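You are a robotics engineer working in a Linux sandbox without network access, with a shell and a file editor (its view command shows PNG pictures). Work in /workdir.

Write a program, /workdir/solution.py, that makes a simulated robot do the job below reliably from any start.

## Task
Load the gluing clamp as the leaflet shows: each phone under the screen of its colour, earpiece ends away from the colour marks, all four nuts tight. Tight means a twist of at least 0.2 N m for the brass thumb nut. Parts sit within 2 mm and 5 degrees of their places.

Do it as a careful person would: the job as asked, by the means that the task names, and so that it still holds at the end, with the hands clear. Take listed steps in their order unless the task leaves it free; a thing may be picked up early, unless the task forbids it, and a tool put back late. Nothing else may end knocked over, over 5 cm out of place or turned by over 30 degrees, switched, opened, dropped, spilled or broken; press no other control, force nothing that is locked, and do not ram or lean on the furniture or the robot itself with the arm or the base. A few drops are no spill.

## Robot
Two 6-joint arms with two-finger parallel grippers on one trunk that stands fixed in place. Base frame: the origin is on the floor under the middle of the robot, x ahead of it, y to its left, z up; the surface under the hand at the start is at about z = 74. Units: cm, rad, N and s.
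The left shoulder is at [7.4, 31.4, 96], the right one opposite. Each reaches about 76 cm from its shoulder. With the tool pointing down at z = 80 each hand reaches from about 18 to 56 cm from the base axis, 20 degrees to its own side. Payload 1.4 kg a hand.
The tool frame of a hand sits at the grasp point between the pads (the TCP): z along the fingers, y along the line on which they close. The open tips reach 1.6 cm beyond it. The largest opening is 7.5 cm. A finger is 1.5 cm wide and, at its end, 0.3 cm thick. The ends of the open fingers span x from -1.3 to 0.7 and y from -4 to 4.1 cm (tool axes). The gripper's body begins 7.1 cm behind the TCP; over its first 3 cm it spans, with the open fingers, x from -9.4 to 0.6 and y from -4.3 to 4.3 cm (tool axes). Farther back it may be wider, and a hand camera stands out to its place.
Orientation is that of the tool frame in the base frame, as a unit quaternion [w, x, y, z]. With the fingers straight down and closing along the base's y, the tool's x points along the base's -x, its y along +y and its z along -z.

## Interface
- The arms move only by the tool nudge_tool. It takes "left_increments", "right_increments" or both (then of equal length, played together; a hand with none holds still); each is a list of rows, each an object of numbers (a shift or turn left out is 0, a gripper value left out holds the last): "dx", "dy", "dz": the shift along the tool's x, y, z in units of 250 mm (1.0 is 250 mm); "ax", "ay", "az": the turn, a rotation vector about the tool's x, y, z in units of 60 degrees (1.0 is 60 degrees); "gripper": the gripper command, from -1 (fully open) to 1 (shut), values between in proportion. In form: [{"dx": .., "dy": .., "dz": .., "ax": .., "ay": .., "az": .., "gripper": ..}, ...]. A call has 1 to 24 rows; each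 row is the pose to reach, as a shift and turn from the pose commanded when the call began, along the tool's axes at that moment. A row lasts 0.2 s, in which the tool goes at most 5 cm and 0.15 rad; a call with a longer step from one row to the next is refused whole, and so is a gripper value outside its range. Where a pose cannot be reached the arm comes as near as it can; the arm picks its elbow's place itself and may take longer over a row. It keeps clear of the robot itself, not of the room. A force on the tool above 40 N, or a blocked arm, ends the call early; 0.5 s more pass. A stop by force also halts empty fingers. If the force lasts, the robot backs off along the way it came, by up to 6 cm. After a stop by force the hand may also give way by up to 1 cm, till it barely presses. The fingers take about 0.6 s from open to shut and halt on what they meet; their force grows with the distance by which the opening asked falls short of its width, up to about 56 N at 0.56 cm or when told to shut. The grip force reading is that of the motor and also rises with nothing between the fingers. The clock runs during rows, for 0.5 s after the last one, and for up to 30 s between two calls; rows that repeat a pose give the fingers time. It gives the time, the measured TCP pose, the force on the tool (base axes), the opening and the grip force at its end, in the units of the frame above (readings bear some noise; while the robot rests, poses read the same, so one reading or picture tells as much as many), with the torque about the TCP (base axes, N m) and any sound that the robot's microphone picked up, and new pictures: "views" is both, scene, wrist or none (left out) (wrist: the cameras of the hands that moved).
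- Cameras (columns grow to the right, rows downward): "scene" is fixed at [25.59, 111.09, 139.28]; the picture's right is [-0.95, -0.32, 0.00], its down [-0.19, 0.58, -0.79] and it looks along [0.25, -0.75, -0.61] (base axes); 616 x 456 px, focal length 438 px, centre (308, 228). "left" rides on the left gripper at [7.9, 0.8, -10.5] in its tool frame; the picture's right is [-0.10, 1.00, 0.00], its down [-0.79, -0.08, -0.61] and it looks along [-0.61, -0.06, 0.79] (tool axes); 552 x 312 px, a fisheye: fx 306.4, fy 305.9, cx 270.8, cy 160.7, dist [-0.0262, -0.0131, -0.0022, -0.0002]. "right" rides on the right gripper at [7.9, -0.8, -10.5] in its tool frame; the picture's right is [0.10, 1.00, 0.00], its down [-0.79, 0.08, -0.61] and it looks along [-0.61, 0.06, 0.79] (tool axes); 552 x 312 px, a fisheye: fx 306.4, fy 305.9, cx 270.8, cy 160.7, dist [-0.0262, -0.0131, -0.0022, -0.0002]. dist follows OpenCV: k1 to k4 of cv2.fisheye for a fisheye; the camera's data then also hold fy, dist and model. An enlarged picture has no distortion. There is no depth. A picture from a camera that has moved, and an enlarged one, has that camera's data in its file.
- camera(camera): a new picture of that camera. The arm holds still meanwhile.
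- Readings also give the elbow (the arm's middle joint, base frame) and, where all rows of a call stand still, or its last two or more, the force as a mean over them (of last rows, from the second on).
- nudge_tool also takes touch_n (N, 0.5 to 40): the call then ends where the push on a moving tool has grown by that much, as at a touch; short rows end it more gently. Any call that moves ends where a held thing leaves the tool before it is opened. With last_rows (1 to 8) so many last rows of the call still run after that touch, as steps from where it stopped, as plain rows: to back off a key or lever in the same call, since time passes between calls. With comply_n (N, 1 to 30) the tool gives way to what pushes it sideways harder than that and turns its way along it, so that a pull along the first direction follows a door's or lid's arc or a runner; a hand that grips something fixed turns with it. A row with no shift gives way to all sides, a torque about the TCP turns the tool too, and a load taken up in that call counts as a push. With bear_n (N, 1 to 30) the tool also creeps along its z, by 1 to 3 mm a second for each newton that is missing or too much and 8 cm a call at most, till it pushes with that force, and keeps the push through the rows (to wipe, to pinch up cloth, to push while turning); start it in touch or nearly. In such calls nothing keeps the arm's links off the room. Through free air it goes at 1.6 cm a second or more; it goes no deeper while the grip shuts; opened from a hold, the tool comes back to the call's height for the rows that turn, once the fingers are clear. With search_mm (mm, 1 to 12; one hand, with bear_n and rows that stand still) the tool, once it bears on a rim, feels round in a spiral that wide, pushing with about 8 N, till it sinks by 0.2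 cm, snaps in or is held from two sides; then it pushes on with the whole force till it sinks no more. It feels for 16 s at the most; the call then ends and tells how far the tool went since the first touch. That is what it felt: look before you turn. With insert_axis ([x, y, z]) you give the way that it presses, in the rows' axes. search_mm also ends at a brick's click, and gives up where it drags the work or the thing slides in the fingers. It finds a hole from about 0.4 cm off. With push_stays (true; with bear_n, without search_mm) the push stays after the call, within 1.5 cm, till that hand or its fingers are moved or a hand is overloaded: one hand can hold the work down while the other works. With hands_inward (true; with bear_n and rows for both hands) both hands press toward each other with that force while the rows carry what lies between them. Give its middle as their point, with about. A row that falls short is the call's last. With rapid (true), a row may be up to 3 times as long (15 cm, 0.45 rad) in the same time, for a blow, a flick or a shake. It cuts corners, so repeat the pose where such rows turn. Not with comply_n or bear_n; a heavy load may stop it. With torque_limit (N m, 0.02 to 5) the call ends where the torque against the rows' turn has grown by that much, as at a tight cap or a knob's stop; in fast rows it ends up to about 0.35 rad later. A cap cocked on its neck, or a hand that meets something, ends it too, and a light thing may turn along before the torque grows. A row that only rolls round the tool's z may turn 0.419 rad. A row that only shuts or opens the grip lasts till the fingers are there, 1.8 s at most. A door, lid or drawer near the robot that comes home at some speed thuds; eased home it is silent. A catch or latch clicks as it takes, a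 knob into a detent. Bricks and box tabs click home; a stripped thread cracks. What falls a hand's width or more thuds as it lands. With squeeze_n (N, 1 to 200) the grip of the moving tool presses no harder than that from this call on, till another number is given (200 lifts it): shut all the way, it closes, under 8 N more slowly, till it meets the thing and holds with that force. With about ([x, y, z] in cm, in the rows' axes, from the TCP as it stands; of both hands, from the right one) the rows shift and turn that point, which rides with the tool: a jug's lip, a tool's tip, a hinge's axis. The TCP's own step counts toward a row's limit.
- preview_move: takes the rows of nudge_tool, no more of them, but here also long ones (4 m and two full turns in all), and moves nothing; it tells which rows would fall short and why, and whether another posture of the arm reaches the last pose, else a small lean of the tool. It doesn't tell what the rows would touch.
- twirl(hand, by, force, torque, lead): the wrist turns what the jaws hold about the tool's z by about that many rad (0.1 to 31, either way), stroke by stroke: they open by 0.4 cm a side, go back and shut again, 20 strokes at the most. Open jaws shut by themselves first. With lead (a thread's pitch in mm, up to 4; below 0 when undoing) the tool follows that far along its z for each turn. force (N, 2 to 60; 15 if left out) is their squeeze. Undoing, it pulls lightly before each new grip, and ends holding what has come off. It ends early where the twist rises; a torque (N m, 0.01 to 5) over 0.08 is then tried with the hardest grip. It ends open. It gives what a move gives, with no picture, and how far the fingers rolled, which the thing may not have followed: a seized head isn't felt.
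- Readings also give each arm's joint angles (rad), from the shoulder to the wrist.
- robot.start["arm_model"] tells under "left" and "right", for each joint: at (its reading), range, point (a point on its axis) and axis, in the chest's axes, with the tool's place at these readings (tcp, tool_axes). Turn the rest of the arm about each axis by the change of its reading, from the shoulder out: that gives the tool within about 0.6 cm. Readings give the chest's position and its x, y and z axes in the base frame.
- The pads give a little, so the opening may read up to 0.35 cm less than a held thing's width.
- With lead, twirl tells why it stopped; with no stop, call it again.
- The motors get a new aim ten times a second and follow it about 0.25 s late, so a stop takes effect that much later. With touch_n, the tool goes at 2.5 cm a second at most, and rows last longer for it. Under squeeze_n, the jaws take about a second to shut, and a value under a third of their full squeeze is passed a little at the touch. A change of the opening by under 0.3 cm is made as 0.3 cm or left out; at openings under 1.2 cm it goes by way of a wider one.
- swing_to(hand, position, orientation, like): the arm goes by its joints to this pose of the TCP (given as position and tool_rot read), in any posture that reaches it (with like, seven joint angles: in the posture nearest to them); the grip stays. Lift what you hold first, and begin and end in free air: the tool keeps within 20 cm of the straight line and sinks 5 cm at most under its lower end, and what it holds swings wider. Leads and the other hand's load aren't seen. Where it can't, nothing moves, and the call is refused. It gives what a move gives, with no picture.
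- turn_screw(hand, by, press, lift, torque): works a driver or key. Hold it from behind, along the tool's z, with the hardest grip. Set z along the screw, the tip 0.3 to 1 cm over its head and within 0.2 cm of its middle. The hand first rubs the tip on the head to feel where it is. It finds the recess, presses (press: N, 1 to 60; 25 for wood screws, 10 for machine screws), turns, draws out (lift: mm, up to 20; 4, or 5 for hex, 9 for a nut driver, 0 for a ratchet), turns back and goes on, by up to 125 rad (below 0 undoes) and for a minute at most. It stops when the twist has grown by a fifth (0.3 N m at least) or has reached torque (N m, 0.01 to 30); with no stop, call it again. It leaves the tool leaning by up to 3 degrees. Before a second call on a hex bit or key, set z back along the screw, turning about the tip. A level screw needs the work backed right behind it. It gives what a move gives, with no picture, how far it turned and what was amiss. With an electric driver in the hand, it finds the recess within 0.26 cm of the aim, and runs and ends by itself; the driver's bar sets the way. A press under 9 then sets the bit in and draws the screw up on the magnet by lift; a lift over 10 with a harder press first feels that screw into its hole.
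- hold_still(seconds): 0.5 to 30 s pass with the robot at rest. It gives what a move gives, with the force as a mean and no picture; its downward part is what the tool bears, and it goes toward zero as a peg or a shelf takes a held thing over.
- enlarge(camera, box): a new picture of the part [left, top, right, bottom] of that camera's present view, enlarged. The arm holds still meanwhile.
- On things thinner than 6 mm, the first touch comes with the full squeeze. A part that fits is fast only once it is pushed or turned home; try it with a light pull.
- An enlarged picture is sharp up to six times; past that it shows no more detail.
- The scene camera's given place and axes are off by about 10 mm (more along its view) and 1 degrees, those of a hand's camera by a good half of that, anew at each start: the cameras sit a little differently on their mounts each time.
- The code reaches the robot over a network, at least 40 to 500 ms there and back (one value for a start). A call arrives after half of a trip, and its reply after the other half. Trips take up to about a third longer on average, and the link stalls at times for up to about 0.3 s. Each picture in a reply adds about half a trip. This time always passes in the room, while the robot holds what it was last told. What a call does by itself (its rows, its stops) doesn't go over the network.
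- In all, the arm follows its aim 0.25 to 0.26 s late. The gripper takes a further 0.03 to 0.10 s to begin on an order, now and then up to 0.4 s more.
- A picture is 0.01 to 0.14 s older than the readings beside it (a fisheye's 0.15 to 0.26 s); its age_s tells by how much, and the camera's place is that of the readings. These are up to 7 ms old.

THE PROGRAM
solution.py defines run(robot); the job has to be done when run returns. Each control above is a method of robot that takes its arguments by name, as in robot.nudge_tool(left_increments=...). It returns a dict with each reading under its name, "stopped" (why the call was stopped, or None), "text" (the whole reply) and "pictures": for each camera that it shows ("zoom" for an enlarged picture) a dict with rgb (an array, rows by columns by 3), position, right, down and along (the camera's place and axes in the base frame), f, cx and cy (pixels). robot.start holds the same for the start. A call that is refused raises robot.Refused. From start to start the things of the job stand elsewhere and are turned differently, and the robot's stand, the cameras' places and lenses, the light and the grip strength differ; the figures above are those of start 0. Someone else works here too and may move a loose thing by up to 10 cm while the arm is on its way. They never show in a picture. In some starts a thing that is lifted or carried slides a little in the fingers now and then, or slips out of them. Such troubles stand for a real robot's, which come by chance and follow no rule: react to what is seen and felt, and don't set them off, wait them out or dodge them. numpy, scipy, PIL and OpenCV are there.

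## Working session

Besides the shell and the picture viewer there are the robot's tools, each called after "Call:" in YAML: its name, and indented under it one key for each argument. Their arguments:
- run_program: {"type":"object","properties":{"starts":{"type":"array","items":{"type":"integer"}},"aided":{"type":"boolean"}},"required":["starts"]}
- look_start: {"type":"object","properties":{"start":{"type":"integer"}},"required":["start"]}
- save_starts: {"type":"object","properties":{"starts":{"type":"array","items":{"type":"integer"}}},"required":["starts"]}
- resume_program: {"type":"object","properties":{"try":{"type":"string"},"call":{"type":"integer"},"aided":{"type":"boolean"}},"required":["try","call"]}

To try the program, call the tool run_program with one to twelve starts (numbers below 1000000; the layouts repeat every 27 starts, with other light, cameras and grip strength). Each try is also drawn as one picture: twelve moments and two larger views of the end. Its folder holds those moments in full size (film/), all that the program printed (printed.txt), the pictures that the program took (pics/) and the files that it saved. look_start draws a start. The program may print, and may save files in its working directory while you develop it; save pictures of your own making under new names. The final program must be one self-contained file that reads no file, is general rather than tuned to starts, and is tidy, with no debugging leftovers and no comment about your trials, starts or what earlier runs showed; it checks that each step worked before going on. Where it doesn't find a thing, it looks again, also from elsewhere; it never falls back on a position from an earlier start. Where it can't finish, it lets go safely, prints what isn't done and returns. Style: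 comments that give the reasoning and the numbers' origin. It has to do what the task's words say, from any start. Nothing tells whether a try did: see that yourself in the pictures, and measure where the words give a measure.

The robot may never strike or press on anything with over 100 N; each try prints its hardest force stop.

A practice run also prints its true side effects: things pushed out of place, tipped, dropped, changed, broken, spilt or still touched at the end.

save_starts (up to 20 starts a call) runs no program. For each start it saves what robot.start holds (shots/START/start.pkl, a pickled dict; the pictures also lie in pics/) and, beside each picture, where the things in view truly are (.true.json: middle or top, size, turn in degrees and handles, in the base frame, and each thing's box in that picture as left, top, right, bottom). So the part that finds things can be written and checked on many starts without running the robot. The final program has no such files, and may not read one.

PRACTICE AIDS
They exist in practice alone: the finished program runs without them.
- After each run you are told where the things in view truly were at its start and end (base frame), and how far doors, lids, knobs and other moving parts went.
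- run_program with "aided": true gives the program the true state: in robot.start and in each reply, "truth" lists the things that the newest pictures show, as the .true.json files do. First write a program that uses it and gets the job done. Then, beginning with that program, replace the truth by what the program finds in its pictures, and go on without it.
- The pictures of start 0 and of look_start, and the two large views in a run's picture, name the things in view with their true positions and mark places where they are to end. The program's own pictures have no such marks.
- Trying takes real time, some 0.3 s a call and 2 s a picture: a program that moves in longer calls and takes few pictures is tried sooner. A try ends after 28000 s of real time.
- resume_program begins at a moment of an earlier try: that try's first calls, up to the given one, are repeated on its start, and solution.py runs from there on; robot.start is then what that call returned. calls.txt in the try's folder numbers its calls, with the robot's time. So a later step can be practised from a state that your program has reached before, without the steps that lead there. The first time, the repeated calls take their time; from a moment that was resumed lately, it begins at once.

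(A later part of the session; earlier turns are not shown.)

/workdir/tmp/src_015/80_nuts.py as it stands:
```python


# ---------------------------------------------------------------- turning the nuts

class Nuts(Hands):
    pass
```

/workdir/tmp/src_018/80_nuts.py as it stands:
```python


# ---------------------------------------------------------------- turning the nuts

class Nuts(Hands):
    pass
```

```bash
cd /workdir && cat src/70_hands.py
```

```text
# ---------------------------------------------------------------- moving the parts

SQUEEZE = {'phone': 20, 'screen': 12, 'pad': 6, 'platen': 20, 'bar': 50, 'nut': 20}
CLOSE_UP = (115, 0, 427, 312)  # the square of the fisheye's picture round the fingers
TILTS = np.array([0, 8, 16, 23, 29, 34, 39]) * DEG  # beyond these the camera sees a flat part almost edge on
STEEP_TILTS = np.r_[TILTS, 43 * DEG, 47 * DEG]  # at 53 degrees it would be as low as the fingertips


def cost_of(way):
    return way[0]


def pinch(depth, along, yaw, tilt):
    """The tool's pose in a part's frame, with the tips that far under its top face and ahead of its middle."""
    return shift(z=-depth) @ turn(z=yaw) @ shift(along) @ tool_axes(0, tilt) @ shift(*-TIP)


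def nut_pinch(depth, yaw, tilt):
    """The pads reach 1.3 cm ahead of the tips when upright, and less the more they tilt.

    Tilted back, as for a nut that has tipped over, the hand swings about the middle of the nut's rim.
    """
    ahead = max(tilt, 0)
    return flat(0, 0, -0.45, yaw) @ turn(y=ahead - tilt) @ pinch(depth - 0.45, -0.55 + 0.6 * ahead, 0, ahead)


@lru_cache
def pinches(shape):
    """Ways to hold a part across its width, each with a cost, cheapest first."""
    if shape is NUT:
        ways = [((tilt / 0.7) ** 2, nut_pinch(1.1, yaw, tilt))
                for tilt in np.r_[STEEP_TILTS, np.arange(-60, 0, 10) * DEG] for yaw in np.arange(0, 360, 15) * DEG]
    elif shape is BAR:
        # Tilted, and held toward its far end, a bar shows the hole in that end between the fingers.
        ways = [(((tilt - 0.28) / 0.15) ** 2 + ((along - 3) / 2) ** 2, pinch(0.9, along, yaw, tilt))
                for tilt in TILTS[2:5] for along in range(1, 5) for yaw in (0, np.pi)]
    else:
        # A hold a little short of the middle lets the camera see both ends.
        ways = [((tilt / 0.5) ** 2 + ((along + 1.3 - tilt) / 2.4) ** 2, pinch(shape.thick, along, yaw, tilt))
                for tilt in TILTS for along in np.arange(-4.3, 4.3, 0.5) for yaw in (0, np.pi)]
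    return sorted(ways, key=cost_of)


@lru_cache
def shoves(shape):
    """Ways to push a part over the mat: the fingertips' way, and the part's pose after each cm, in its frame.

    The part slides along the force, and turns by the force's moment over the square of its friction's
    mean lever. Within 0.4 rad of a side's normal the fingers do not slip.
    """
    (a, b), ways = shape.half, []
    spots = [((a, 1), (1, 0)), ((a, 0), (1, 0)), ((a - 1.2, b), (0, 1)), ((a - 3, b), (0, 1)), ((0, b), (0, 1))]
    for point, normal in {(tuple(np.multiply(p, s)), tuple(np.multiply(n, s))) for p, n in spots for s in CORNERS}:
        point, normal = np.r_[point, 0], np.r_[normal, 0]
        for aside in (-0.4, 0, 0.4):
            force = -rot((0, 0, aside)) @ normal
            spin = np.cross(point, force) / (0.65 * norm(shape.half)) ** 2
            step = flat(*np.r_[force, spin[2]] / norm(force + np.cross(spin, point)))
            poses = [np.linalg.matrix_power(step, n) for n in (0, *range(11))]
            ways.append(([point + 1.3 * normal] + [apply(T, point + 0.25 * normal) for T in poses[1:]], poses))
    return ways


def slips(shape, held, tipped):
    """Poses in the tool frame that a held part may have slid to, or also sunk or tipped to."""
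    up = unit(held[:3, 2] * (1, 0, 1))
    along = np.cross((0, 1, 0), up)
    centred = pose(held[:3, 3] * (1, 0, 1), rot(np.cross(held[:3, 2], up)) @ held[:3, :3])
    pivot, most = (apply(centred, (0, 0, -0.45)), 0.5) if shape is NUT else (TIP, 0.25)
    changes = [(0, 0), (0.4, 0), (-0.4, 0)] + [(0, share * most) for share in (-1, -0.7, -0.35, 0.35, 0.7, 1)]
    return [shift(*pivot) @ turn(y=tip) @ shift(*u * along + w * up - pivot) @ centred
            for u in (-1.2, -0.6, -0.25, 0, 0.25, 0.6, 1.2) for w, tip in (changes if tipped else changes[:1])]


def span(shape):
    """The opening to go round a part: little for the wide ones, for there is little room beside the studs."""
    return 2 * shape.half[1] + {NUT: 2.4, BAR: 1.6}.get(shape, 0.9)


class Hands(Bench):
    """Picks parts up and lays them down."""

    def __init__(self, robot):
        super().__init__(robot)
        self.load = None  # the arm, the thing in its hand and where that lay
        self.attempt, self.failed = None, []  # the tool's pose in the step at hand, and in those that went wrong

    def pose_cost(self, arm, T, opening, obstacles):
        """How awkward a tool pose is; infinite where it is out of reach or runs into something."""
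        slack = arm.slack(arm.solve(lifted(T, 1)))
        room = min(obstacles.room(T, opening), arm.headroom(T, opening)) if slack > 0 else -1
        if room < -0.15:
            return np.inf
        # Poses like those that failed are shunned, so that the same failure is not met for ever.
        shunned = sum(np.exp(-norm(gap(T, other) / np.repeat((1.5, 0.25), 3)) ** 2) for other in self.failed)
        return 3 * ramp(room, 0.7, -0.15) ** 2 + 1.5 * ramp(slack, 0.3, 0) ** 2 + 2 * shunned

    def endings(self, arm, shape, goal, hold):
        """Poses that serve as well as the goal, each with a cost."""
        if shape is NUT:
            # Let go on the mat with a lean of up to 0.5 rad, a nut falls upright; the hand then tilts back less.
            hand = hold @ turn(y=np.pi)
            lean = max(0, -np.arcsin(hand[2, 0]) - 0.55)
            upright = flat(*goal[:3, 3], arm.bearing(goal[:3, 3]))
            return [(abs(by) / 2 + lean, upright @ turn(z=by) @ turn(y=-lean) @ turn(z=-heading(hand)))
                    for by in (0, -0.7, 0.7, -1.4, 1.4) if not lean or goal[2, 3] < self.level + 5]
        # A bar's holes take the studs' tips even when it is rolled, which gains 0.45 cm of reach a degree.
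        rolls = np.arange(-10, 11) * DEG if shape is BAR else [0]
        mouth = shift(z=-0.75)
        return [((roll / 0.06) ** 2, goal @ turn(z=yaw) @ mouth @ turn(x=roll) @ inv(mouth))
                for yaw in np.arange(0, 2 * np.pi, shape.period) for roll in sorted(rolls, key=abs)]

    def best_hold(self, arm, thing, start, goal):
        """The cheapest (cost, hold, end pose) to take a thing from a pose, or from anywhere, to another; or None."""
        shape, obstacles, best = thing.shape, self.obstacles(thing), (np.inf,)
        for cost, hold in pinches(shape):
            if cost > best[0]:
                break
            if start is not None:
                ground = max(apply(start, shape.solids[0].vertices)[:, 2].min() - 0.5 * (shape is NUT), self.level - 0.1)
                if apply(start @ hold, fingertips(span(shape)))[:, 2].min() < ground - 0.3:
                    continue
                cost += self.pose_cost(arm, start @ hold, span(shape), obstacles)
            for extra, T in self.endings(arm, shape, goal, hold):
                if cost + extra < best[0]:
                    total = cost + extra + self.pose_cost(arm, T @ hold, span(shape), obstacles)
                    best = min(best, (total, hold, T), key=cost_of)
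        return best if best[0] < np.inf else None

    def approach(self, arm, thing, hold):
        """Looks at a thing from over the hold. False where it lies too differently for the plan."""
        planned, back = thing.T, min(1, thing.shape.half[0] / 6)
        self.travel(arm, arm.within_reach(lifted(planned @ hold @ shift(back, 0, -1.5), 3)), opening=span(thing.shape))
        picture = arm.look()
        if not self.spot(picture, thing, 13):
            self.lose(thing)
            raise Trouble(f'the {thing.shape.name} was not where it had been seen')
        d = gap(planned, thing.T)
        return norm(d[:3]) < 1.2 and norm(d[3:]) < (0.25 if thing.shape is NUT else 0.12)

    def offset(self, arm, thing, hold):
        """Looks at the thing between the open fingers, and tells how far these are from the hold."""
        before = thing.T
        if not self.spot(arm.look(CLOSE_UP), thing, 1.5) or norm(gap(before, thing.T)[3:]) > 0.25:
            raise Trouble(f'the {thing.shape.name} does not lie between the fingers as planned')
        return (arm.T @ inv(hold) - thing.T)[:3, 3]

    def down_to_part(self, arm, thing, hold):
        """Lowers the open fingers round a flat part; returns their height over the hold."""
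        back = inv(hold)
        arm.line_up(back, thing.T, thing.shape.thick + 1.0, 0.4)
        self.offset(arm, thing, hold)
        arm.line_up(back, thing.T, thing.shape.thick + 1.0, 0.12)
        # Beside a stand, the mat does not stop the tips at the right depth.
        aloft = apply(thing.T @ hold, TIP)[2] > self.level + 0.65
        arm.lower((arm.T @ back - thing.T)[2, 3] - 0.2 * aloft)
        return self.offset(arm, thing, hold)[2]

    def down_to_nut(self, arm, nut, hold):
        """The same, but straight down: near the arm's base the shoulder's arc would take a finger through a nut."""
        aside = np.zeros(3)
        for _ in range(3):
            arm.go(arm.within_reach(lifted(nut.T @ hold, 2.4)), speed=1.5)
            self.offset(arm, nut, hold)
            arm.go(shift(*-aside) @ nut.T @ hold, speed=0.7)
            miss = self.offset(arm, nut, hold)
            note('  down to nut', miss)  # dev
            if norm(miss[:2]) < 0.5:
                return miss[2]
            # The same move misses in the same way.
            aside[:2] += 0.7 * miss[:2]
        raise Trouble('the fingers do not get round a nut')

    def pick(self, arm, thing, hold):
        shape, self.attempt = thing.shape, thing.T @ hold
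        height = (self.down_to_nut if shape is NUT else self.down_to_part)(arm, thing, hold)
        for _ in range(3):
            # More than the 10 N that friction may feign means that a finger stands on something.
            if height > 0.3 * shape.thick and arm.reply[arm.side + '_ft_force'][2] < 10:
                arm.lower_further(height)
                height = self.offset(arm, thing, hold)[2]
        note('before grip', slope(hold) / DEG, gap(thing.T @ hold, arm.T))  # dev
        if height > 0.65 * shape.thick:
            raise Trouble(f'the fingers did not get down beside the {shape.name}')
        arm.relax()
        arm.grip(0, SQUEEZE[shape.kind])
        note('gripped', arm.opening, arm.reply[arm.side + '_grip_force'], gap(thing.T @ hold, arm.T))  # dev
        if not self.holds(arm, shape):
            raise Trouble(f'the fingers missed the {shape.name}')
        self.load, thing.held = (arm, thing, thing.T), inv(arm.T) @ thing.T
        thing.held[1, 3] = 0
        self.withdraw(arm, 2.5)
        self.spot_held(arm, arm.look(CLOSE_UP), thing, 0.3)

    @staticmethod
    def holds(arm, shape):
        """The opening reads up to 0.35 cm less than a held thing's width, and foam gives more."""
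        return -(0.9 if shape is PAD else 0.45) < arm.opening - 2 * shape.half[1] < 0.2

    def spot_held(self, arm, picture, thing, reach=0.1, needed=True):
        """Refreshes the pose in the hand: a part may slide along the fingers or tip between them."""
        if not self.holds(arm, thing.shape):
            raise Trouble(f'the {thing.shape.name} has left the fingers')
        shape = make_pad(arm.opening + 0.03) if thing.shape is PAD else thing.shape
        thing.T, trust = arm.T @ thing.held, (0.3, 0.3, 0.05, 0.03)
        seen = picture.sight(shape, thing.T, reach, trust)

        def score(sighting):
            # What is held lies midway between the fingers.
            return sighting.share - 0.5 * max(0, abs(apply(inv(arm.T), sighting.T[:3, 3])[1]) - 0.25)
        # A bar's long edges fit wherever it has slid to.
        if score(seen) < 0.75 or shape is BAR:
            guesses = slips(shape, thing.held, score(seen) < 0.75)
            other = max((picture.sight(shape, arm.T @ T, 0.3, trust) for T in guesses), key=score)
            seen = other if score(other) > score(seen) + 0.05 else seen
        note('  held', seen.share, seen.colour, seen.count, gap(thing.T, seen.T), np.sqrt(np.diag(seen.spread))[:3])  # dev
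        shown(picture, thing.shape, seen)  # dev
        if seen.share > 0.5:
            thing.T, thing.held = seen.T, inv(arm.T) @ seen.T
        elif needed:
            raise Trouble(f'the {shape.name} is not made out in the fingers')

    def carry(self, arm, thing, goal):
        """As low as clears everything, and by a lane before the bed, so that a slip does no harm."""
        held = thing.held
        start, obstacles = arm.T @ held, self.obstacles(thing)
        (_, a, _), (_, b, _) = (apply(inv(self.bed.T), T[:3, 3]) for T in (start, goal))
        lane = []
        if thing.shape not in (BAR, NUT) and abs(b) < 16 < abs(a):
            lane = [apply(self.bed.T, (u, v, 0))[:2] for u, v in ((-14, np.sign(a) * 21), (-14, b / 2), (-5, 0.7 * b))]
        for z in max(start[2, 3], goal[2, 3] + 2.3) + np.array([0, 1.5, 3, 4.5, 6, 7.5]):
            stops = [lifted(start, z - start[2, 3])] + [pose((*p, z), goal[:3, :3]) for p in lane + [goal[:2, 3]]]
            stops = [arm.within_reach(T @ inv(held)) for T in stops + [lifted(goal, 2.3)]]
            way = [arm.true(q) for q in arm.rows_through(stops, 1.5)]
            if all(thing.shape.solids[0].clearance(apply(inv(T @ held), obstacles.points)).min() > 0.9
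                   and obstacles.room(T, round(arm.opening, 1)) > 0.1 for T in way):
                break
        note('carry at', z)  # dev
        try:
            arm.go(*stops)
        finally:
            thing.T = arm.T @ held

    def release(self, arm, thing):
        arm.grip(span(thing.shape))
        self.load = None

    @staticmethod
    def withdraw(arm, height=4):
        arm.go(arm.within_reach(lifted(arm.T, height)), speed=1.5)

    def set_down(self, arm, thing, goal):
        """Lays the held thing down where a few millimetres do not matter."""
        self.carry(arm, thing, goal)
        self.spot_held(arm, arm.look(CLOSE_UP), thing, needed=False)
        arm.line_up(thing.held, goal, 1.0, 0.2)
        arm.lower((arm.T @ thing.held - goal)[2, 3] + 0.15)
        arm.relax()
        thing.T = arm.T @ thing.held
        self.release(arm, thing)
        self.spot(arm.look(CLOSE_UP), thing, 1.5)
        note('set down', gap(goal, thing.T) * [1, 1, 1, 57, 57, 57])  # dev
        self.withdraw(arm)

    def miss(self, arm, thing, end):
        """How far the held thing is from a pose in the bed's frame; both are measured in one picture."""
        picture = arm.look(CLOSE_UP)
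        self.spot_held(arm, picture, thing)
        if not (self.spot_bed(picture) or self.spot_bed(arm.look())):
            raise Trouble('the bed is not made out')
        miss = gap(end, inv(self.bed.T) @ thing.T)
        note('miss', miss * [1, 1, 1, 57, 57, 57])  # dev
        return miss

    def hover(self, arm, thing, end, miss):
        """Lines the held thing up over its place; returns its height over it."""
        for _ in range(3):
            if not arm.line_up(thing.held, self.bed.T @ end, 1.0, 0.05):
                break
            miss = self.miss(arm, thing, end)
        return miss[2]

    def lay(self, arm, thing, end):
        """Lands a flat part, anew till it is within the play of its nest."""
        if thing.shape is PAD:
            # Foam creeps 0.05 cm away from the arm as it is let go.
            end = shift(-0.05) @ end
        miss = self.miss(arm, thing, end)
        if thing.shape.kind == 'screen':
            # Tips that stand out under a screen meet the phone's rim first; it drops the rest.
            end = lifted(end, max(0, -apply(inv(thing.held), TIP)[2] - thing.shape.thick))
        for attempt in range(7):
            arm.lower(self.hover(arm, thing, end, miss))
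            miss = self.miss(arm, thing, end)
            if miss[2] > 0.1 and norm(miss[:2]) < 0.2:
                arm.lower_further(0.4)
                miss = self.miss(arm, thing, end)
            arm.relax()
            if miss[2] < 0.3 and norm(miss[:2]) < 0.08 + 0.012 * attempt and abs(miss[5]) < 0.02:
                return
        raise Trouble(f'the {thing.shape.name} does not land in its place')

    def work_down(self, arm, thing, end, height, depth):
        """Lowers a bar or a nut to that depth under the studs' tips, with a wiggle wherever it hangs."""
        idle = 0
        while idle < 2:
            before, step = arm.T, min(max(height, 0) + 0.9, height + depth)
            arm.lower(step)
            if (before - arm.T)[2, 3] < step - 0.3 or idle:
                arm.wiggle(0.9 + 0.7 * idle if thing.shape is BAR else 0.6 + 0.3 * idle)
            miss = self.miss(arm, thing, end)
            # One end of a bar may hang while the other goes down; 0.01 rad of its slope is noise.
            last, height = height, miss[2] + (thing.shape is BAR) * STUD_V * max(0, abs(miss[3]) - 0.01)
            if norm(miss[:2]) > 0.9:
                break
            if height < 0.3 - depth:
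                return height
            idle = idle + 1 if height > min(last, 0) - 0.3 else 0
        self.withdraw(arm, 1 - miss[2])

    def thread(self, arm, thing, end, seat):
        """Brings a bar or a nut from the studs' tips at `end` down to its seat."""
        depth = (end - seat)[2, 3]
        # The distance from the camera is the least sure, so the studs are felt for to either side of it.
        # A bar's far hole looks 0.2 cm nearer than it is.
        steps = np.array([0, 1, -1, 0, 2, -2, 1, -1])
        for offset in 0.25 * steps - 0.2 if thing.shape is BAR else 0.35 * steps[:6]:
            ahead = unit((inv(self.bed.T) @ arm.T)[:3, 0] * (-1, -1, 0))
            aim = shift(*offset * ahead) @ end
            height = self.hover(arm, thing, aim, self.miss(arm, thing, aim))
            height = self.work_down(arm, thing, end, height, min(depth, 1.7))
            if height is not None and thing.shape is BAR:
                height = self.work_down(arm, thing, end, height, depth - 0.15)
            if height is not None:
                return arm.relax()
        raise Trouble(f'the {thing.shape.name} does not go onto its studs')

    def put(self, arm, thing, end, seat):
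        """Lands the held thing at `end`, from where it goes to its seat; both are in the bed's frame."""
        self.carry(arm, thing, self.bed.T @ end)
        self.attempt = self.bed.T @ end @ inv(thing.held)
        if thing.shape in (BAR, NUT):
            self.thread(arm, thing, end, seat)
        else:
            self.lay(arm, thing, end)
        self.release(arm, thing)
        thing.T = self.bed.T @ like(thing.shape, seat, end)
        self.check(arm.look(CLOSE_UP), thing, seat)
        self.withdraw(arm)

    def check(self, picture, thing, seat):
        """Enters a thing as in place or not, as the picture shows it."""
        shape, thing.seat = thing.shape, None
        seen = self.spot(picture, thing, 1.5)
        if not (seen and self.spot_bed(picture)):
            return False
        place = like(shape, inv(self.bed.T) @ thing.T, seat)
        lean, ease, middle = slope(place), min(thing.doubts, 4), seat
        if shape in (BAR, NUT):
            # The studs hold it in place, if only it is down on them.
            side, height, angle = (0.8, 0.55, 0.06) if shape is BAR else (0.5, 0.35, 0.15)
            most_lean = angle
        else:
            # Of the 0.2 cm allowed, 0.05 go to the error of this measure. A second try need not be as good.
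            side, height, angle, most_lean = 0.11 + 0.01 * ease, 0.13, 0.035, 0.035
            if shape not in (PAD, PLATEN):
                # A nest or a phone's lips leave 0.05 cm of play, and a part that rides on them leans by 0.018 rad.
                # The edges of these thin parts look 0.05 cm farther off than they are.
                side, most_lean, middle = 0.12 + 0.02 * ease, 0.012, shift(0.05) @ seat
            # Seen at a slant, height and distance trade off; a thing that lies flat settles that.
            guess = self.bed.T @ flat(*place[:2, 3], seat[2, 3], heading(place))
            level = picture.sight(shape, guess, 0.3, LEVEL, self.over(thing))
            note('  free', seen.share, level.share, gap(seat, place) * [1, 1, 1, 57, 57, 57])  # dev
            if level.share > seen.share - 0.06:
                place = inv(self.bed.T) @ level.T
        miss = gap(middle, place)
        note('CHECK', shape.name, gap(seat, place) * [1, 1, 1, 57, 57, 57])  # dev
        if norm(miss[:2]) < side and abs(miss[2]) < height and abs(miss[5]) < angle and lean < most_lean:
            thing.seat = like(shape, seat, place) if shape in (BAR, NUT) else place
        thing.doubts += thing.seat is None
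        return thing.seat is not None

    def push(self, arm, thing, way, end):
        """Pushes a thing to `end` with the shut fingertips; the way and the end are in its frame."""
        planned, self.attempt = thing.T, thing.T @ way[0]
        self.travel(arm, arm.within_reach(lifted(planned @ pose(UP, way[0][:3, :3]), 3.5)), opening=7.5)
        # From here the thing's height is known in this posture's own errors.
        self.spot(arm.look(), thing, 1.5)
        start = flat(*thing.T[:3, 3], heading(thing.T))
        arm.grip(0, SQUEEZE['pad'])
        arm.go(arm.within_reach(lifted(start @ way[0], 3)))
        arm.line_up(inv(way[0]), start, 1.3, 0.2)
        arm.lower((arm.T - start @ way[0])[2, 3] - 0.15)
        note('pressing', arm.reply[arm.side + '_ft_force'], gap(start @ way[0], arm.T))  # dev
        thing.T = start @ end
        rows = [arm.solve(start @ T) for T in way[1:]]
        # A slanted finger would ride up over the part unless it pressed down; the part needs about 1.3 N.
        force = 1.3 * unit((start @ (way[-1] - way[0]))[:3, 3]) - UP
        aims = [aim + arm.strain(q, force) for aim, q in zip(arm.lead(rows)[0], rows)]
        arm.play(np.repeat(aims + aims[-1:], 2, axis=0))
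        note('dragged', arm.reply[arm.side + '_ft_force'], gap(start @ way[-1], arm.T))  # dev
        arm.go(start @ way[-2], lifted(start @ way[-2], 3), speed=1.5)
        note('predicted', gap(start, thing.T) * [1, 1, 1, 57, 57, 57])  # dev
```

```bash
cd /workdir && cat src/80_nuts.py; ps aux | grep -i python | head; cat tmp/r2.txt; ls -la tmp/r*.txt
```

```text
# ---------------------------------------------------------------- the studs and the nuts

NUT_DOWN = PHONE['gold'].thick + SCREEN['gold'].thick + PAD.thick + PLATEN.thick + BAR.thick + NUT.thick
RUN_DOWN = 29  # rad; at a pitch of 0.125 cm, 0.58 of the 0.75 cm from a stud's first thread to the bar
TIGHT = 0.35  # N m: the 0.2 asked, and room for the error of a twist reckoned from the motors
AJAR = 4.6  # the opening between strokes: 1 cm to either side of a nut


class Clamp(Hands):
    """Works the nuts. The far ones are out of reach of an upright hand, so a tilted one swings round the stud."""

    def __init__(self, robot):
        super().__init__(robot)
        self.home = None  # where the bed stood before it was pulled

    def stroke(self, nut, widest):
        """The hand's tilt, and its headings over the widest clockwise stroke that it can make round the nut."""
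        arm, obstacles, ways = self.left, self.obstacles(nut), []
        centre = shift(*apply(self.bed.T, (*nut.seat[:2, 3], NUT_DOWN)))
        yaws = arm.bearing(centre[:3, 3]) + np.arange(12, -13, -1) * 0.125
        for tilt in STEEP_TILTS:
            costs = np.array([self.pose_cost(arm, centre @ nut_pinch(1.15, yaw, tilt), AJAR, obstacles)
                              for yaw in yaws])
            for i, j in ((i, j) for i in range(25) for j in range(i + 4, min(i + int(widest / 0.125), 24) + 2)):
                cost = costs[i:j].max() + (tilt / 0.45) ** 2 + abs(i + j - 25) / 50 - 4 * np.log(j - i - 1)
                ways.append((cost, tilt, yaws[i:j]))
        cost, tilt, yaws = min(ways, key=cost_of)
        if cost == np.inf:
            raise Trouble('the hand finds no room to turn a nut')
        note('STROKE', nut.seat[:3, 3], cost, tilt / DEG, (yaws[[0, -1]] - arm.bearing(centre[:3, 3])) / DEG)  # dev
        return tilt, yaws

    @staticmethod
    def grasp(nut, tilt, yaw, lower=0.0):
        """The tips reach past the rim, which is 0.9 cm thick, and stay 0.25 over the bar."""
        return shift(*nut.T[:3, 3]) @ nut_pinch(1.15 + lower, yaw, tilt)

    def spot_nut(self, nut):
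        if not (self.spot(self.left.look(CLOSE_UP), nut, 1.5) or self.spot(self.left.look(), nut, 3)):
            # One that has a turn or two of thread cannot have come off.
            if nut.turned < 10:
                self.withdraw(self.left)
                self.lose(nut)
            raise Trouble('a nut is not made out on its stud')

    def straddle(self, nut, tilt, yaw):
        """Lowers the open fingers round a nut."""
        arm, self.attempt = self.left, self.grasp(nut, tilt, yaw)
        self.travel(arm, arm.within_reach(lifted(self.attempt, 3)), opening=AJAR)
        self.spot_nut(nut)
        arm.go(self.grasp(nut, tilt, yaw), speed=1.0)

    def seize(self, nut, tilt, yaw):
        """Shuts the fingers once a picture shows the nut's rim between the pads."""
        arm = self.left
        for attempt in range(7):
            if attempt:
                arm.hop(arm.joints_for(self.grasp(nut, tilt, yaw)))
            self.spot_nut(nut)
            miss, ease = gap(self.grasp(nut, tilt, yaw), arm.T), 0.03 * attempt
            note('  seize', miss[:3])  # dev
            if norm(miss[:2]) < 0.45 + ease and -0.3 < miss[2] < 0.3 + ease:
                arm.grip(0)
                if self.holds(arm, NUT):
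                    return
                arm.grip(AJAR)
        raise Trouble('the fingers miss a nut')

    def swing(self, nut, tilt, yaws, lower=0.0):
        """Swings the hand round a nut; returns the twist against a clockwise turn, the joints' friction included."""
        arm = self.left
        aims, _ = arm.lead([arm.solve(self.grasp(nut, tilt, yaw, lower)) for yaw in yaws])
        with suppress(Short):
            arm.play(aims + aims[-1:] * 2)
        return arm.reply['left_moment'][2]

    def run_down(self, nut):
        """Screws a nut on to just over the bar: one end pressed alone would lever the other up elevenfold."""
        arm, (tilt, yaws) = self.left, self.stroke(nut, 3.0)
        self.straddle(nut, tilt, yaws[0])
        while True:
            self.seize(nut, tilt, yaws[0])
            # Aimed a little low, the hand sets the threads into each other and follows them.
            twist = self.swing(nut, tilt, yaws[1:], 0.1)
            nut.turned += yaws[0] - yaws[-1]
            note('RUN', nut.turned, twist, nut.T[2, 3] - self.bed.T[2, 3], gap(self.grasp(nut, tilt, yaws[-1]), arm.T)[:3], arm.opening)  # dev
            arm.grip(AJAR)
            if nut.turned > RUN_DOWN - 1 or twist > 0.25:
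                return self.withdraw(arm, 3)
            self.swing(nut, tilt, yaws[-2::-1])

    def draw_up(self, nut):
        """Makes one stroke in short steps. Returns the angle at which the nut is tight, infinite if it is not."""
        arm, (tilt, yaws) = self.left, self.stroke(nut, 2.5)
        self.straddle(nut, tilt, yaws[0])
        # A step with open fingers shows what the joints' own friction adds to the reading.
        friction, yaw, twist = self.swing(nut, tilt, yaws[1:2]), yaws[1], 0.0
        self.seize(nut, tilt, yaw)
        log = []  # dev
        while yaw > yaws[-1] and twist < TIGHT:
            # Once the bar bears, the twist grows by up to 3 N m a rad; only a free nut gets longer steps.
            yaw = max(yaws[-1], yaw - (0.22 if twist < 0.12 and yaws[1] - yaw > 0.25 else 0.11))
            twist = self.swing(nut, tilt, [yaw], 0.05) - np.clip(friction, 0.03, 0.15)
            log.append('%.0f:%.2f' % ((yaws[1] - yaw) / DEG, twist))  # dev
        nut.turned += yaws[1] - yaw
        note('DRAW', nut.seat[:2, 3], nut.turned, friction, *log, gap(self.grasp(nut, tilt, yaw), arm.T)[:3], arm.opening)  # dev
        arm.grip(AJAR)
        self.withdraw(arm, 3)
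        return yaws[1] - yaw if twist >= TIGHT else np.inf

    def tighten(self):
        """Draws the nuts up in turn, crosswise. Each eases the others, so in the end all must hold in one round."""
        nuts = [t for t in self.things if t.shape is NUT]
        nuts.sort(key=lambda t: (t.seat[0, 3] * t.seat[1, 3] > 0, t.seat[0, 3]), reverse=True)
        for nut in nuts:
            if nut.turned < RUN_DOWN - 1:
                self.run_down(nut)
                ckpt(self, 'run down')  # dev
        due = nuts
        for _ in range(25):
            angles = [self.draw_up(nut) for nut in due]
            # The fingers may turn by 0.4 rad before they bear on the knurl.
            if due is nuts and max(angles) < 0.6:
                return
            due = [nut for nut, angle in zip(due, angles) if angle == np.inf] or nuts
        raise Trouble('the nuts do not get tight')

    def pull(self, stud, length):
        """Pinches a stud's tip, given in the bed's frame, and pulls it toward the colour marks."""
        arm, obstacles, way = self.left, self.obstacles(), -length * unit(self.home[:3, 0] * (1, 1, 0))

        def at(hold):
            return shift(*apply(self.bed.T, stud)) @ hold
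        holds = [(tilt, nut_pinch(1.25, arm.bearing(apply(self.bed.T, stud)) + aside, tilt))
                 for tilt in STEEP_TILTS for aside in (0, -0.35, 0.35)]
        cost, hold = min((((tilt / 0.6) ** 2 + self.pose_cost(arm, at(hold), AJAR, obstacles), hold)
                          for tilt, hold in holds), key=cost_of)
        if cost == np.inf:
            raise Trouble('the hand finds no room to pull the bed')
        self.attempt = at(hold)
        self.travel(arm, arm.within_reach(lifted(at(hold), 3)), opening=AJAR)
        for _ in range(2):
            if not (self.spot_bed(arm.look(CLOSE_UP)) or self.spot_bed(arm.look())):
                raise Trouble('the bed is not made out')
            arm.hop(arm.joints_for(at(hold)))
        arm.grip(0)
        note('PULL', stud, length, 180 - slope(hold) / DEG, gap(at(hold), arm.T)[:3], arm.opening)  # dev
        if arm.opening < 0.25:
            raise Trouble('the fingers missed a stud')
        arm.drag(way)
        # The bed turns about the stud at its other end, more or less.
        other = shift(stud[0], -stud[1])
        self.move_bed(self.bed.T @ other @ turn(z=length / (2 * stud[1])) @ inv(other))
        arm.grip(AJAR)
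        self.withdraw(arm, 3)

    def draw_bed(self):
        """Walks the bed 3.8 cm nearer, of the 5 allowed, and turns it by 8 degrees toward the arm.

        Pulled at one end, it slides under half the force.
        """
        studs = np.array([(-STUD_U, side * STUD_V, STUD_TOP) for side in (1, -1)])
        for _ in range(7):
            # It is always measured from the same place, so that the arm's errors drop out.
            view = self.view_of(apply(self.bed.T if self.home is None else self.home, (-4, 0, 2)), 24, 0)
            if not any(map(self.spot_bed, self.tour(*view))):
                raise Trouble('the bed is not made out')
            self.home = self.bed.T if self.home is None else self.home
            lags = (5.7, 1.9) + (apply(inv(self.home) @ self.bed.T, studs) - studs)[:, 0]
            note('LAGS', lags, gap(self.home, self.bed.T) * [1, 1, 1, 57, 57, 57])  # dev
            if lags.mean() < 0.45:
                return
            self.pull(studs[lags.argmax()], min(lags.max() + 0.5, 2 * lags.mean(), 4))
agent    12699  0.0  0.0   7696  3272 ?        S    17:09   0:00 timeout 550 python3 tmp/bedrep.py 028_start12 028_start11 028_start8
agent    12796  0.0  0.0   4320  2824 ?        S    17:11   0:00 grep -i python
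-rw-r--r-- 1 agent agent 0 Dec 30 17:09 tmp/r2.txt
```

```bash
cd /workdir && cat src/90_job.py
```

```text
# ---------------------------------------------------------------- the job

def leaflet():
    """The leaflet's steps: for each, the parts with their seats in the bed's frame."""
    steps, w = [], 0.0
    for shapes in (PHONE, SCREEN, dict.fromkeys(COLOURS, PAD), dict.fromkeys(COLOURS, PLATEN)):
        w += shapes['gold'].thick
        steps.append([(shapes[colour], shift(0, NEST_V[colour], w)) for colour in COLOURS])
    steps.append([(BAR, flat(side * STUD_U, 0, w + BAR.thick, np.pi / 2)) for side in (-1, 1)])
    # A nut drops 0.8 cm over a stud's tip before the threads meet.
    steps.append([(NUT, shift(su * STUD_U, sv * STUD_V, STUD_TOP + NUT.thick - 0.8)) for su, sv in CORNERS[::-1]])
    return steps


STEPS = leaflet()
SEATS = [seat for step in STEPS for seat in step]


class Job(Clamp):
    """Decides what to do next from where the things are, so that a mishap is mended like any other state."""

    drawn = False  # whether the bed has been pulled nearer

    def seated(self, shape, seat):
        return next((t for t in self.things
                     if t.shape is shape and t.seat is not None and norm((t.seat - seat)[:2, 3]) < 1), None)

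    def next_step(self):
        """The number of the first step that is not done, and its free seats."""
        for number, step in enumerate(STEPS):
            free = [(shape, seat) for shape, seat in step if not self.seated(shape, seat)]
            if free:
                return number, free
        return len(STEPS), []

    def stray(self):
        """The topmost of the things that lie on the bed but not in their place."""
        return max((t for t in self.things if t.seat is None and self.bed.covers(t.T[:3, 3])),
                   key=lambda t: t.T[2, 3], default=None)

    def seat_for(self, thing, seats):
        return min((seat for shape, seat in seats if shape is thing.shape),
                   key=lambda seat: norm((self.bed.T @ seat - thing.T)[:2, 3]))

    def landing(self, shape, seat):
        """Where the hand has to bring a part: bars and nuts to the studs' tips."""
        return self.bed.T @ (lifted(seat, STUD_TOP + shape.thick - seat[2, 3]) if shape in (BAR, NUT) else seat)

    def clear(self, thing, T, margin):
        """Whether the thing would have that much room all round if it lay at T."""
        points = self.obstacles(thing).points
        return not Thing(thing.shape, T).covers(points[points[:, 2] > T[2, 3] - thing.shape.thick + 0.3], margin).any()

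    def free_spots(self, thing):
        """Poses, in groups by preference, to lay a thing down for a new hold: on a bare stand or on the mat."""
        shape = thing.shape
        yaws = np.arange(0, shape.period or 0.1, np.pi / 6)
        if shape not in (BAR, NUT):
            yield [lifted(stand.T, shape.thick) @ turn(z=yaw) for stand in self.stands
                   for yaw in yaws if abs(np.sin(yaw)) < 0.6]
        # Before the bed, beside it, farther out, and last in any gap of the mat.
        for us, vs in (((-13.5,), (0, 9, -9)), ((-14, -8, -3, 1), (20, -20)), ((-14, -8, -3), (25, -25, 31, -31)),
                       (range(-21, 0, 3), range(-36, 37, 3))):
            yield [self.bed.T @ flat(u, v, shape.thick - BED.thick, yaw) for u in us for v in vs for yaw in yaws]

    def relay(self, thing, seat):
        """The cheapest (cost, arm, hold, spot) to a spot from which the left arm can finish, or None."""
        best, goal = (np.inf,), self.landing(thing.shape, seat)
        arms = [arm for arm in self.arms if self.best_hold(arm, thing, thing.T, thing.T)]
        least = self.best_hold(self.left, thing, None, goal) if arms else None
        for group, spots in enumerate(self.free_spots(thing) if least else ()):
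            for spot in spots:
                onward = self.clear(thing, spot, 1.5) and self.best_hold(self.left, thing, spot, goal)
                for arm in arms if onward and onward[0] < best[0] else ():
                    way = self.best_hold(arm, thing, thing.T, spot)
                    if way and way[0] + onward[0] < best[0]:
                        best = way[0] + onward[0], arm, *way[1:]
            if best[0] < least[0] + (4 if group < 3 else 8):
                break
        return best if best[0] < np.inf else None

    def rake(self, thing):
        """The best (arm, way, end) to push a thing toward where it can be pinched with ease, or None."""
        arm, obstacles, start = self.nearer(thing.T[:3, 3]), self.obstacles(thing), flat(*thing.T[:3, 3], heading(thing.T))

        def tool(point, tilt, roll):
            point = apply(start, point - (0, 0, thing.shape.thick - 0.2))
            return pose(point) @ tool_axes(arm.bearing(point), tilt) @ turn(z=roll) @ shift(*-TIP)

        def awkwardness(T):
            # Where there is no hold yet, the nearer the wrist of a tilted one comes, the better.
            wrists = [apply(T @ pinch(0, -3, yaw, TILTS[-1]), -arm.chain.hand) for yaw in (0, np.pi)]
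            beyond = norm((wrists - arm.chain.base)[:, :2]).min() - 53
            hold = self.best_hold(arm, thing, T, T) if beyond < 1 else None
            return min(hold[0], 12) if hold else 14 + max(beyond, 0)
        now, best = awkwardness(start), (np.inf, None)
        for points, poses in shoves(thing.shape):
            # Rolled by a quarter turn, the hand can tilt more and reach 5 cm farther.
            _, sideways, _ = (inv(tool(points[0], 0, 0)) @ start)[:3, :3] @ (points[1] - points[0])
            rolled = [(tilt * DEG, np.copysign(np.pi / 2, sideways)) for tilt in (43, 49, 55)]
            for tilt, roll in [(tilt, 0) for tilt in STEEP_TILTS[2:-1]] + rolled:
                way = [tool(point, tilt, roll) for point in points]
                costs = [self.pose_cost(arm, T, 0, obstacles) for T in way]
                if max(costs[:5]) < 1.5:
                    break
            # A push that is no pull toward the arm may go wrong and take the thing out of reach for good.
            risk = 3 * (1 - unit((way[-1] - way[0])[:2, 3]) @ unit((arm.chain.base - way[0][:3, 3])[:2]))
            for n in range(1, len(way)):
                end = start @ poses[n]
                if max(costs[:n + 1]) == np.inf or not self.clear(thing, end, min(0.8, 0.3 * n - 0.9)):
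                    break
                if n % 2 and n > 1:
                    cost = awkwardness(end) + 0.1 * n + 0.2 * max(costs[:n + 1])
                    if cost < now and cost + risk < best[0]:
                        best = cost + risk, (arm, [inv(start) @ T for T in way[:n + 1]], poses[n])
        return best[1]

    def place(self, thing, seat, hold, end):
        note('PLAN', thing.shape.name, thing.T[:3, 3], 'to', seat[:3, 3], 'hold', hold[:3, 3], 180 - slope(hold) / DEG, 'roll', slope(end) / DEG)  # dev
        end = inv(self.bed.T) @ end
        # A close look may show that a thing on the bed is in its place after all.
        if self.approach(self.left, thing, hold) and not (
                self.bed.covers(thing.T[:3, 3]) and self.check(self.left.look(CLOSE_UP), thing, seat)):
            self.take(self.left, thing, hold)
            self.put(self.left, thing, end, seat)

    def move(self, thing, arm, hold, spot):
        note('RELAY', arm.side, thing.shape.name, thing.T[:3, 3], 'to', spot[:3, 3], heading(spot) / DEG, 'hold', hold[:3, 3], 180 - slope(hold) / DEG)  # dev
        if self.approach(arm, thing, hold):
            self.take(arm, thing, hold)
            self.set_down(arm, thing, spot)

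    def shove(self, thing, arm, way, end):
        note('RAKE', arm.side, thing.shape.name, thing.T[:3, 3], heading(thing.T) / DEG, 'by', gap(thing.T, thing.T @ end) * [1, 1, 1, 57, 57, 57], 'from', apply(way[0], TIP), len(way) - 1, 180 - slope(way[0]) / DEG)  # dev
        planned = thing.T
        self.look_at(thing)
        if norm(gap(planned, thing.T) * (1, 1, 0, 0, 0, 6)) < 1.2:
            self.push(arm, thing, way, end)
            self.look_at(thing)
            if norm((thing.T - planned)[:2, 3]) < 0.25 * norm(end[:2, 3]):
                raise Trouble(f'the {thing.shape.name} does not slide')

    def fell_home(self, seat):
        """Whether a bar that is lost or astray lies in this seat after all, where it may be out of reach."""
        things, known, stray, bar = self.things, self.bed.T, self.stray(), Thing(BAR, self.bed.T @ seat)
        self.things, bar.seat = [t for t in things if t is not stray or t.shape is not BAR] + [bar], seat
        pictures = self.tour(*self.view_of(apply(known, (-1, 0, 2)), 22, self.random.uniform(-20, 20)))
        seen = pictures and self.spot_bed(pictures[0]) and pictures[0].sight(BAR, bar.T, 0.3, LEVEL)
        found = seen and seen.share > 0.65 and seen.colour > 0.3 and norm((seen.T - bar.T)[:2, 3]) < 0.4
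        note('FELL HOME', found, seen and (seen.share, seen.colour))  # dev
        self.things = self.things if found else things
        self.move_bed(known)
        return found

    def next_things(self, free):
        """The things to deal with next, each with its seat, nearest first."""
        wanted = [t for t in self.things if t.seat is None and any(t.shape is shape for shape, _ in free)]
        # What lies loose on the bed is in the way, and goes first.
        stray = self.stray()
        if stray:
            return [(stray, self.seat_for(stray, free if stray in wanted else SEATS))]
        return [(t, next(seat for shape, seat in free if shape is t.shape))
                for t in sorted(wanted, key=lambda t: norm((t.T - self.bed.T)[:2, 3]))]

    def advance(self, free):
        """Brings one thing to its seat, or else nearer to it."""
        shapes, pairs = [shape for shape, _ in free], self.next_things(free)
        if BAR in shapes and (self.stray() or self.missing([BAR])) and any(self.fell_home(seat) for _, seat in free):
            return
        if shapes == [BAR] and not self.drawn and not self.stray():
            # The last bar's place may be so far off that the hand would have to roll it by over 8 degrees.
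            way = self.best_hold(self.left, Thing(BAR, None), None, self.landing(*free[0]))
            note('far bar', way and way[0], way and slope(way[2]) / DEG)  # dev
            if not way or slope(way[2]) > 8.5 * DEG:
                self.draw_bed()
                self.drawn = True
                return
        ways = [(self.best_hold(self.left, t, t.T, self.landing(t.shape, seat)), t, seat)
                for t, seat in pairs if t.shape in shapes]
        # The bar that lies nearer to the bed goes first, to leave room for such a pull.
        direct = min(((way[0] + 2 * rank * (t.shape is BAR), t, seat, *way[1:])
                      for rank, (way, t, seat) in enumerate(ways) if way), key=cost_of, default=(np.inf,))
        note('direct cost', direct[0])  # dev
        # An awkward hold is riskier than a second pick.
        for thing, seat in pairs if direct[0] > 2.5 else ():
            way = self.relay(thing, seat)
            if way and way[0] < direct[0] - 1:
                return self.move(thing, *way[1:])
        if direct[0] < np.inf:
            return self.place(*direct[1:])
        if self.missing(shapes):
            self.search(shapes)
            if self.missing(shapes):
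                raise Trouble(f'a {shapes[0].kind} is not found')
            return
        for thing, seat in pairs:
            if not thing.followed:
                # From afar it may have been seen wrongly.
                thing.followed = True
                return self.lose(thing)
            way = not self.bed.covers(thing.T[:3, 3]) and self.rake(thing)
            if way:
                return self.shove(thing, *way)
            thing.followed = False
        raise Trouble(f'no hold is found for the {pairs[0][0].shape.name}')

    def take(self, arm, thing, hold):
        """Picks a thing up; a screen leaves its stand behind as an obstacle."""
        self.pick(arm, thing, hold)
        stand = Thing(STAND, lifted(self.load[2], -thing.shape.thick))
        if (thing.shape.kind == 'screen' and abs(self.load[2][2, 3] - self.level - thing.shape.top) < 0.4
                and not any(stand.overlaps(other) for other in self.stands)):
            self.stands.append(stand)

    def recover(self):
        """Frees the hands: what is still held goes back to where it lay, what has fallen is looked for."""
        if self.load:
            arm, thing, place = self.load
            try:
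                if self.holds(arm, thing.shape):
                    self.withdraw(arm, 2)
                    self.set_down(arm, thing, place)
            except Trouble as trouble:
                print('While laying it back:', trouble)
        for arm in self.arms:
            with suppress(Trouble):
                if arm.T[2, 3] < self.level + 11:
                    arm.grip(min(arm.opening + 1.2, 7.5))
                    self.withdraw(arm, self.level + 12 - arm.T[2, 3])
        if self.load:
            thing, self.load = self.load[1], None
            self.lose(thing)

    def out_of_place(self, things, yaw):
        """Those of the things that a view of the bed from that many degrees aside does not show in their seats."""
        known, off = self.bed.T, []
        for picture in self.tour(*self.view_of(apply(known, (-1, 0, 2)), 22, yaw)):
            for thing in things if self.spot_bed(picture) else ():
                seen = picture.sight(thing.shape, thing.T, 0.3, LEVEL, self.over(thing))
                miss = gap(thing.T, seen.T)
                note('INSPECT', thing.shape.name, seen.share, seen.colour, seen.cover, seen.count, miss * [1, 1, 1, 57, 57, 57])  # dev
                shown(picture, thing.shape, seen)  # dev
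                if seen.cover > 0.35 and (seen.share < 0.4 or norm(miss[:2]) > 0.25 or abs(miss[5]) > 0.05):
                    off.append(thing)
        # The bed's pose from the postures in which it is loaded serves better than one from here.
        if norm((self.bed.T - known)[:3, 3]) < 3:
            self.move_bed(known)
        return off

    def inspect(self):
        """Looks over the tops of the stacks. What two views show out of place loses its seat, and gets a close look."""
        off = [thing for thing in self.things if thing.seat is not None and thing.shape not in (BAR, NUT)
               and not any(t.covers(thing.T[:3, 3], 1) and (t.T - thing.T)[2, 3] > 0.1 for t in self.things)]
        for yaw in (0, 25):
            off = off and self.out_of_place(off, yaw)
        for thing in self.things:
            # Bars and nuts have to come off before anything under them.
            if thing in off or off and thing.shape in (BAR, NUT):
                thing.seat = None

    def work(self):
        """Goes on till every part is in its seat and the nuts are tight."""
        furthest, doubt, failures = 0, False, 0
        for _ in range(140):
            number, free = self.next_step()
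            ckpt(self, number)  # dev
            if number == STOP: return  # dev
            if number > furthest:
                furthest, doubt, failures, self.failed = number, True, 0, []
            try:
                self.attempt = None
                if doubt and not self.stray() and not any(thing.turned for thing in self.things):
                    doubt = False
                    self.inspect()
                elif free:
                    self.advance(free)
                else:
                    return self.tighten()
            except Trouble as trouble:
                failures, doubt = failures + 1, True
                note('TROUBLE', trouble)  # dev
                if failures > MOST: raise  # dev
                if failures > 15:
                    raise
                print('Trying again:', trouble)
                self.failed += [self.attempt] * (self.attempt is not None)
                self.recover()
        raise Trouble('the work does not get on')

    def leave(self):
        """Lets go of everything and takes the hands away."""
        with suppress(Trouble):
            self.recover()
        for arm in self.arms:
            with suppress(Trouble):
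                self.park(arm)


def run(robot):
    job = Job(robot)
    try:
        job.survey()
        job.work()
        print('The clamp is loaded and all four nuts are tight.')
    except Trouble as trouble:
        left = [shape.name for shape, seat in SEATS if not job.seated(shape, seat)]
        print(f'Not done: {trouble}. Not in place: {", ".join(left) or "nothing"}; the nuts are not all tight.')
    job.leave()
```

```bash
cd /workdir && cat tools/n.sh; cat dev/wrap.py; for s in 0 2 3 4 6 7 8 9 10 11 12 13; do echo "== $s"; grep -E "TROUBLE" runs/028_start$s/notes.txt | cut -c1-150; done
```

```text
#!/bin/bash
# n.sh RUN [from to] : notes without the bulk
f=/workdir/runs/$1/notes.txt
if [ -z "$2" ]; then grep -E "PLAN|RELAY|RAKE|TROUBLE|END|Error|STROKE" $f | cut -c1-${W:-130}
else awk -v a=$2 -v b=$3 '/^\[[0-9]+ [0-9]+\]/{n=substr($1,2)+0} n>=a&&n<=b' $f | grep -vE "${X:-spot\?|pulse|CKPT| go (left|right)}" | cut -c1-${W:-150}; fi


# ---- dev wrapper
import pickle, time, base64, zlib, sys, traceback, io
np.set_printoptions(suppress=True, precision=2, linewidth=220, floatmode='fixed')
LOG = None
NOTES = sys.stdout
RESUME = globals().get('RESUME')
STOP = None; MOST = 6
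def note(*a):
    print('[%d %.0f]' % (LOG.n, LOG.t) if LOG else '', *[('%.2f' % x if isinstance(x, (float, np.floating)) else x) for x in a], file=NOTES, flush=True)
class Log:
    def __init__(s, robot):
        s.r = robot; s.L = []; s.start = robot.start; s.Refused = robot.Refused; s.n = 0; s.t = 0; s.seen = []; s.base = 0
        s.add('start', {}, robot.start, 0)
    def add(s, n, k, r, dt):
        pics = {c: dict({a: b for a, b in p.items() if a != 'rgb'}, png=cv2.imencode('.jpg', np.asarray(p['rgb']), [1, 97, cv2.IMWRITE_JPEG_SAMPLING_FACTOR, 0x111111])[1]) for c, p in (r.get('pictures') or {}).items()}
        s.L.append((n, k, dict({a: b for a, b in r.items() if a not in ('pictures', 'text')}, real=dt), pics)); s.t = r.get('time_s', s.t)
    def __getattr__(s, n):
        if n.startswith('__'): raise AttributeError(n)
        f = getattr(s.r, n)
        def g(**k):
            t = time.time()
            try: r = f(**k)
            except s.Refused as e:
                note('REFUSED', n, e); s.n += 1; s.add(n, k, {}, 0); raise
            s.n += 1; s.add(n, k, r, time.time() - t); return r
        return g
    def save(s): pickle.dump(s.L, open('log.pkl', 'wb')); pickle.dump(s.seen, open('seen.pkl', 'wb'))
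def shown(p, shape, seen): LOG.seen.append((p.n, shape.name, inv(p.T) @ seen.T, seen.share, inv(p.hand[0][1]) @ p.T, p.opening))
def all_shapes(): return {s.name: s for s in globals().values() if isinstance(s, Shape)} | {s.name: s for s in COUNT}
class Pk(pickle.Pickler):
    def persistent_id(s, o):
        if isinstance(o, Shape): return ('shape', o.name)
        if isinstance(o, Log): return ('log', 0)
        if isinstance(o, type) and globals().get(o.__name__) is o and not o.__module__.startswith(('scipy', 'numpy')): return ('class', o.__name__)
        if isinstance(o, dict) and 'pictures' in o: return ('dict', {k: v for k, v in o.items() if k != 'pictures'})
class Unpk(pickle.Unpickler):
    def persistent_load(s, p): return all_shapes()[p[1]] if p[0] == 'shape' else LOG if p[0] == 'log' else globals()[p[1]] if p[0] == 'class' else p[1]
def ckpt(H, label=''):
    n = LOG.base + LOG.n
    with open('ck_%d.pkl' % n, 'wb') as f: Pk(f).dump((n, H.__dict__))
    note('CKPT', n, label)
def restore(cls):
    H = cls.__new__(cls); LOG.base, H.__dict__ = Unpk(io.BytesIO(zlib.decompress(base64.b64decode(RESUME)))).load(); return H
real_run = globals().get('run')
def run(robot):
    global LOG, NOTES
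    NOTES = open('notes.txt', 'w')
    LOG = Log(robot); t = time.time(); c = time.process_time()
    try: (globals().get('experiment') or real_run)(LOG)
    except Exception as e: traceback.print_exc(file=NOTES); print('CRASH', repr(e))
    finally:
        note('END real %.0f cpu %.0f' % (time.time() - t, time.process_time() - c)); LOG.save()
== 0
== 2
[131 308] TROUBLE the white phone does not lie between the fingers as planned
[888 1422] TROUBLE the left arm stopped: ["row 14 (row 14: the arm can't take that pose from this posture; short by 2.8 cm and 0.07 rad)"]
== 3
[375 685] TROUBLE the fingers missed the gold screen
[466 840] TROUBLE the platen was not where it had been seen
[629 1176] TROUBLE the platen does not lie between the fingers as planned
[898 1663] TROUBLE the bed is not made out
[915 1701] TROUBLE the bed is not made out
[919 1708] TROUBLE the bed is not made out
[923 1714] TROUBLE the bed is not made out
[927 1720] TROUBLE the bed is not made out
[931 1727] TROUBLE the bed is not made out
[935 1734] TROUBLE the bed is not made out
== 4
[271 562] TROUBLE the fingers missed the white screen
[445 847] TROUBLE the fingers did not get down beside the pad
[774 1434] TROUBLE the bed is not made out
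[886 1644] TROUBLE the nut was not where it had been seen
== 6
[779 1313] TROUBLE the bed is not made out
== 7
[154 352] TROUBLE the left arm stopped: stopped in row 11 (left hand): the held thing left the tool; the commanded pose is now the measured one
[231 478] TROUBLE the left arm stopped: stopped in row 9 (left hand): the held thing left the tool; the commanded pose is now the measured one
== 8
[464 837] TROUBLE the right arm stopped: stopped in row 13 (right hand): the held thing left the tool; the commanded pose is now the measured one
[569 1017] TROUBLE the left arm stopped: stopped in row 4 (left hand): the held thing left the tool; the commanded pose is now the measured one
[735 1283] TROUBLE the bed is not made out
== 9
== 10
[138 346] TROUBLE the blue phone was not where it had been seen
[532 996] TROUBLE the left arm stopped: stopped in row 6 (left hand): the held thing left the tool; the commanded pose is now the measured one
[661 1211] TROUBLE the nut was not where it had been seen
== 11
[377 810] TROUBLE the fingers missed the pad
[575 1197] TROUBLE the left arm stopped: stopped in row 6 (left hand): the held thing left the tool; the commanded pose is now the measured one
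[857 1746] TROUBLE the bed is not made out
[879 1795] TROUBLE the left arm stopped: stopped in row 5 (left hand): the held thing left the tool; the commanded pose is now the measured one
[943 1919] TROUBLE the bed is not made out
== 12
[1147 1969] TROUBLE the bed is not made out
[1174 2026] TROUBLE the nut was not where it had been seen
[1344 2300] TROUBLE the bed is not made out
[1370 2347] TROUBLE the nut does not lie between the fingers as planned
[1381 2369] TROUBLE the nut does not lie between the fingers as planned
[1391 2391] TROUBLE the nut does not lie between the fingers as planned
[1437 2481] TROUBLE the bed is not made out
== 13
```

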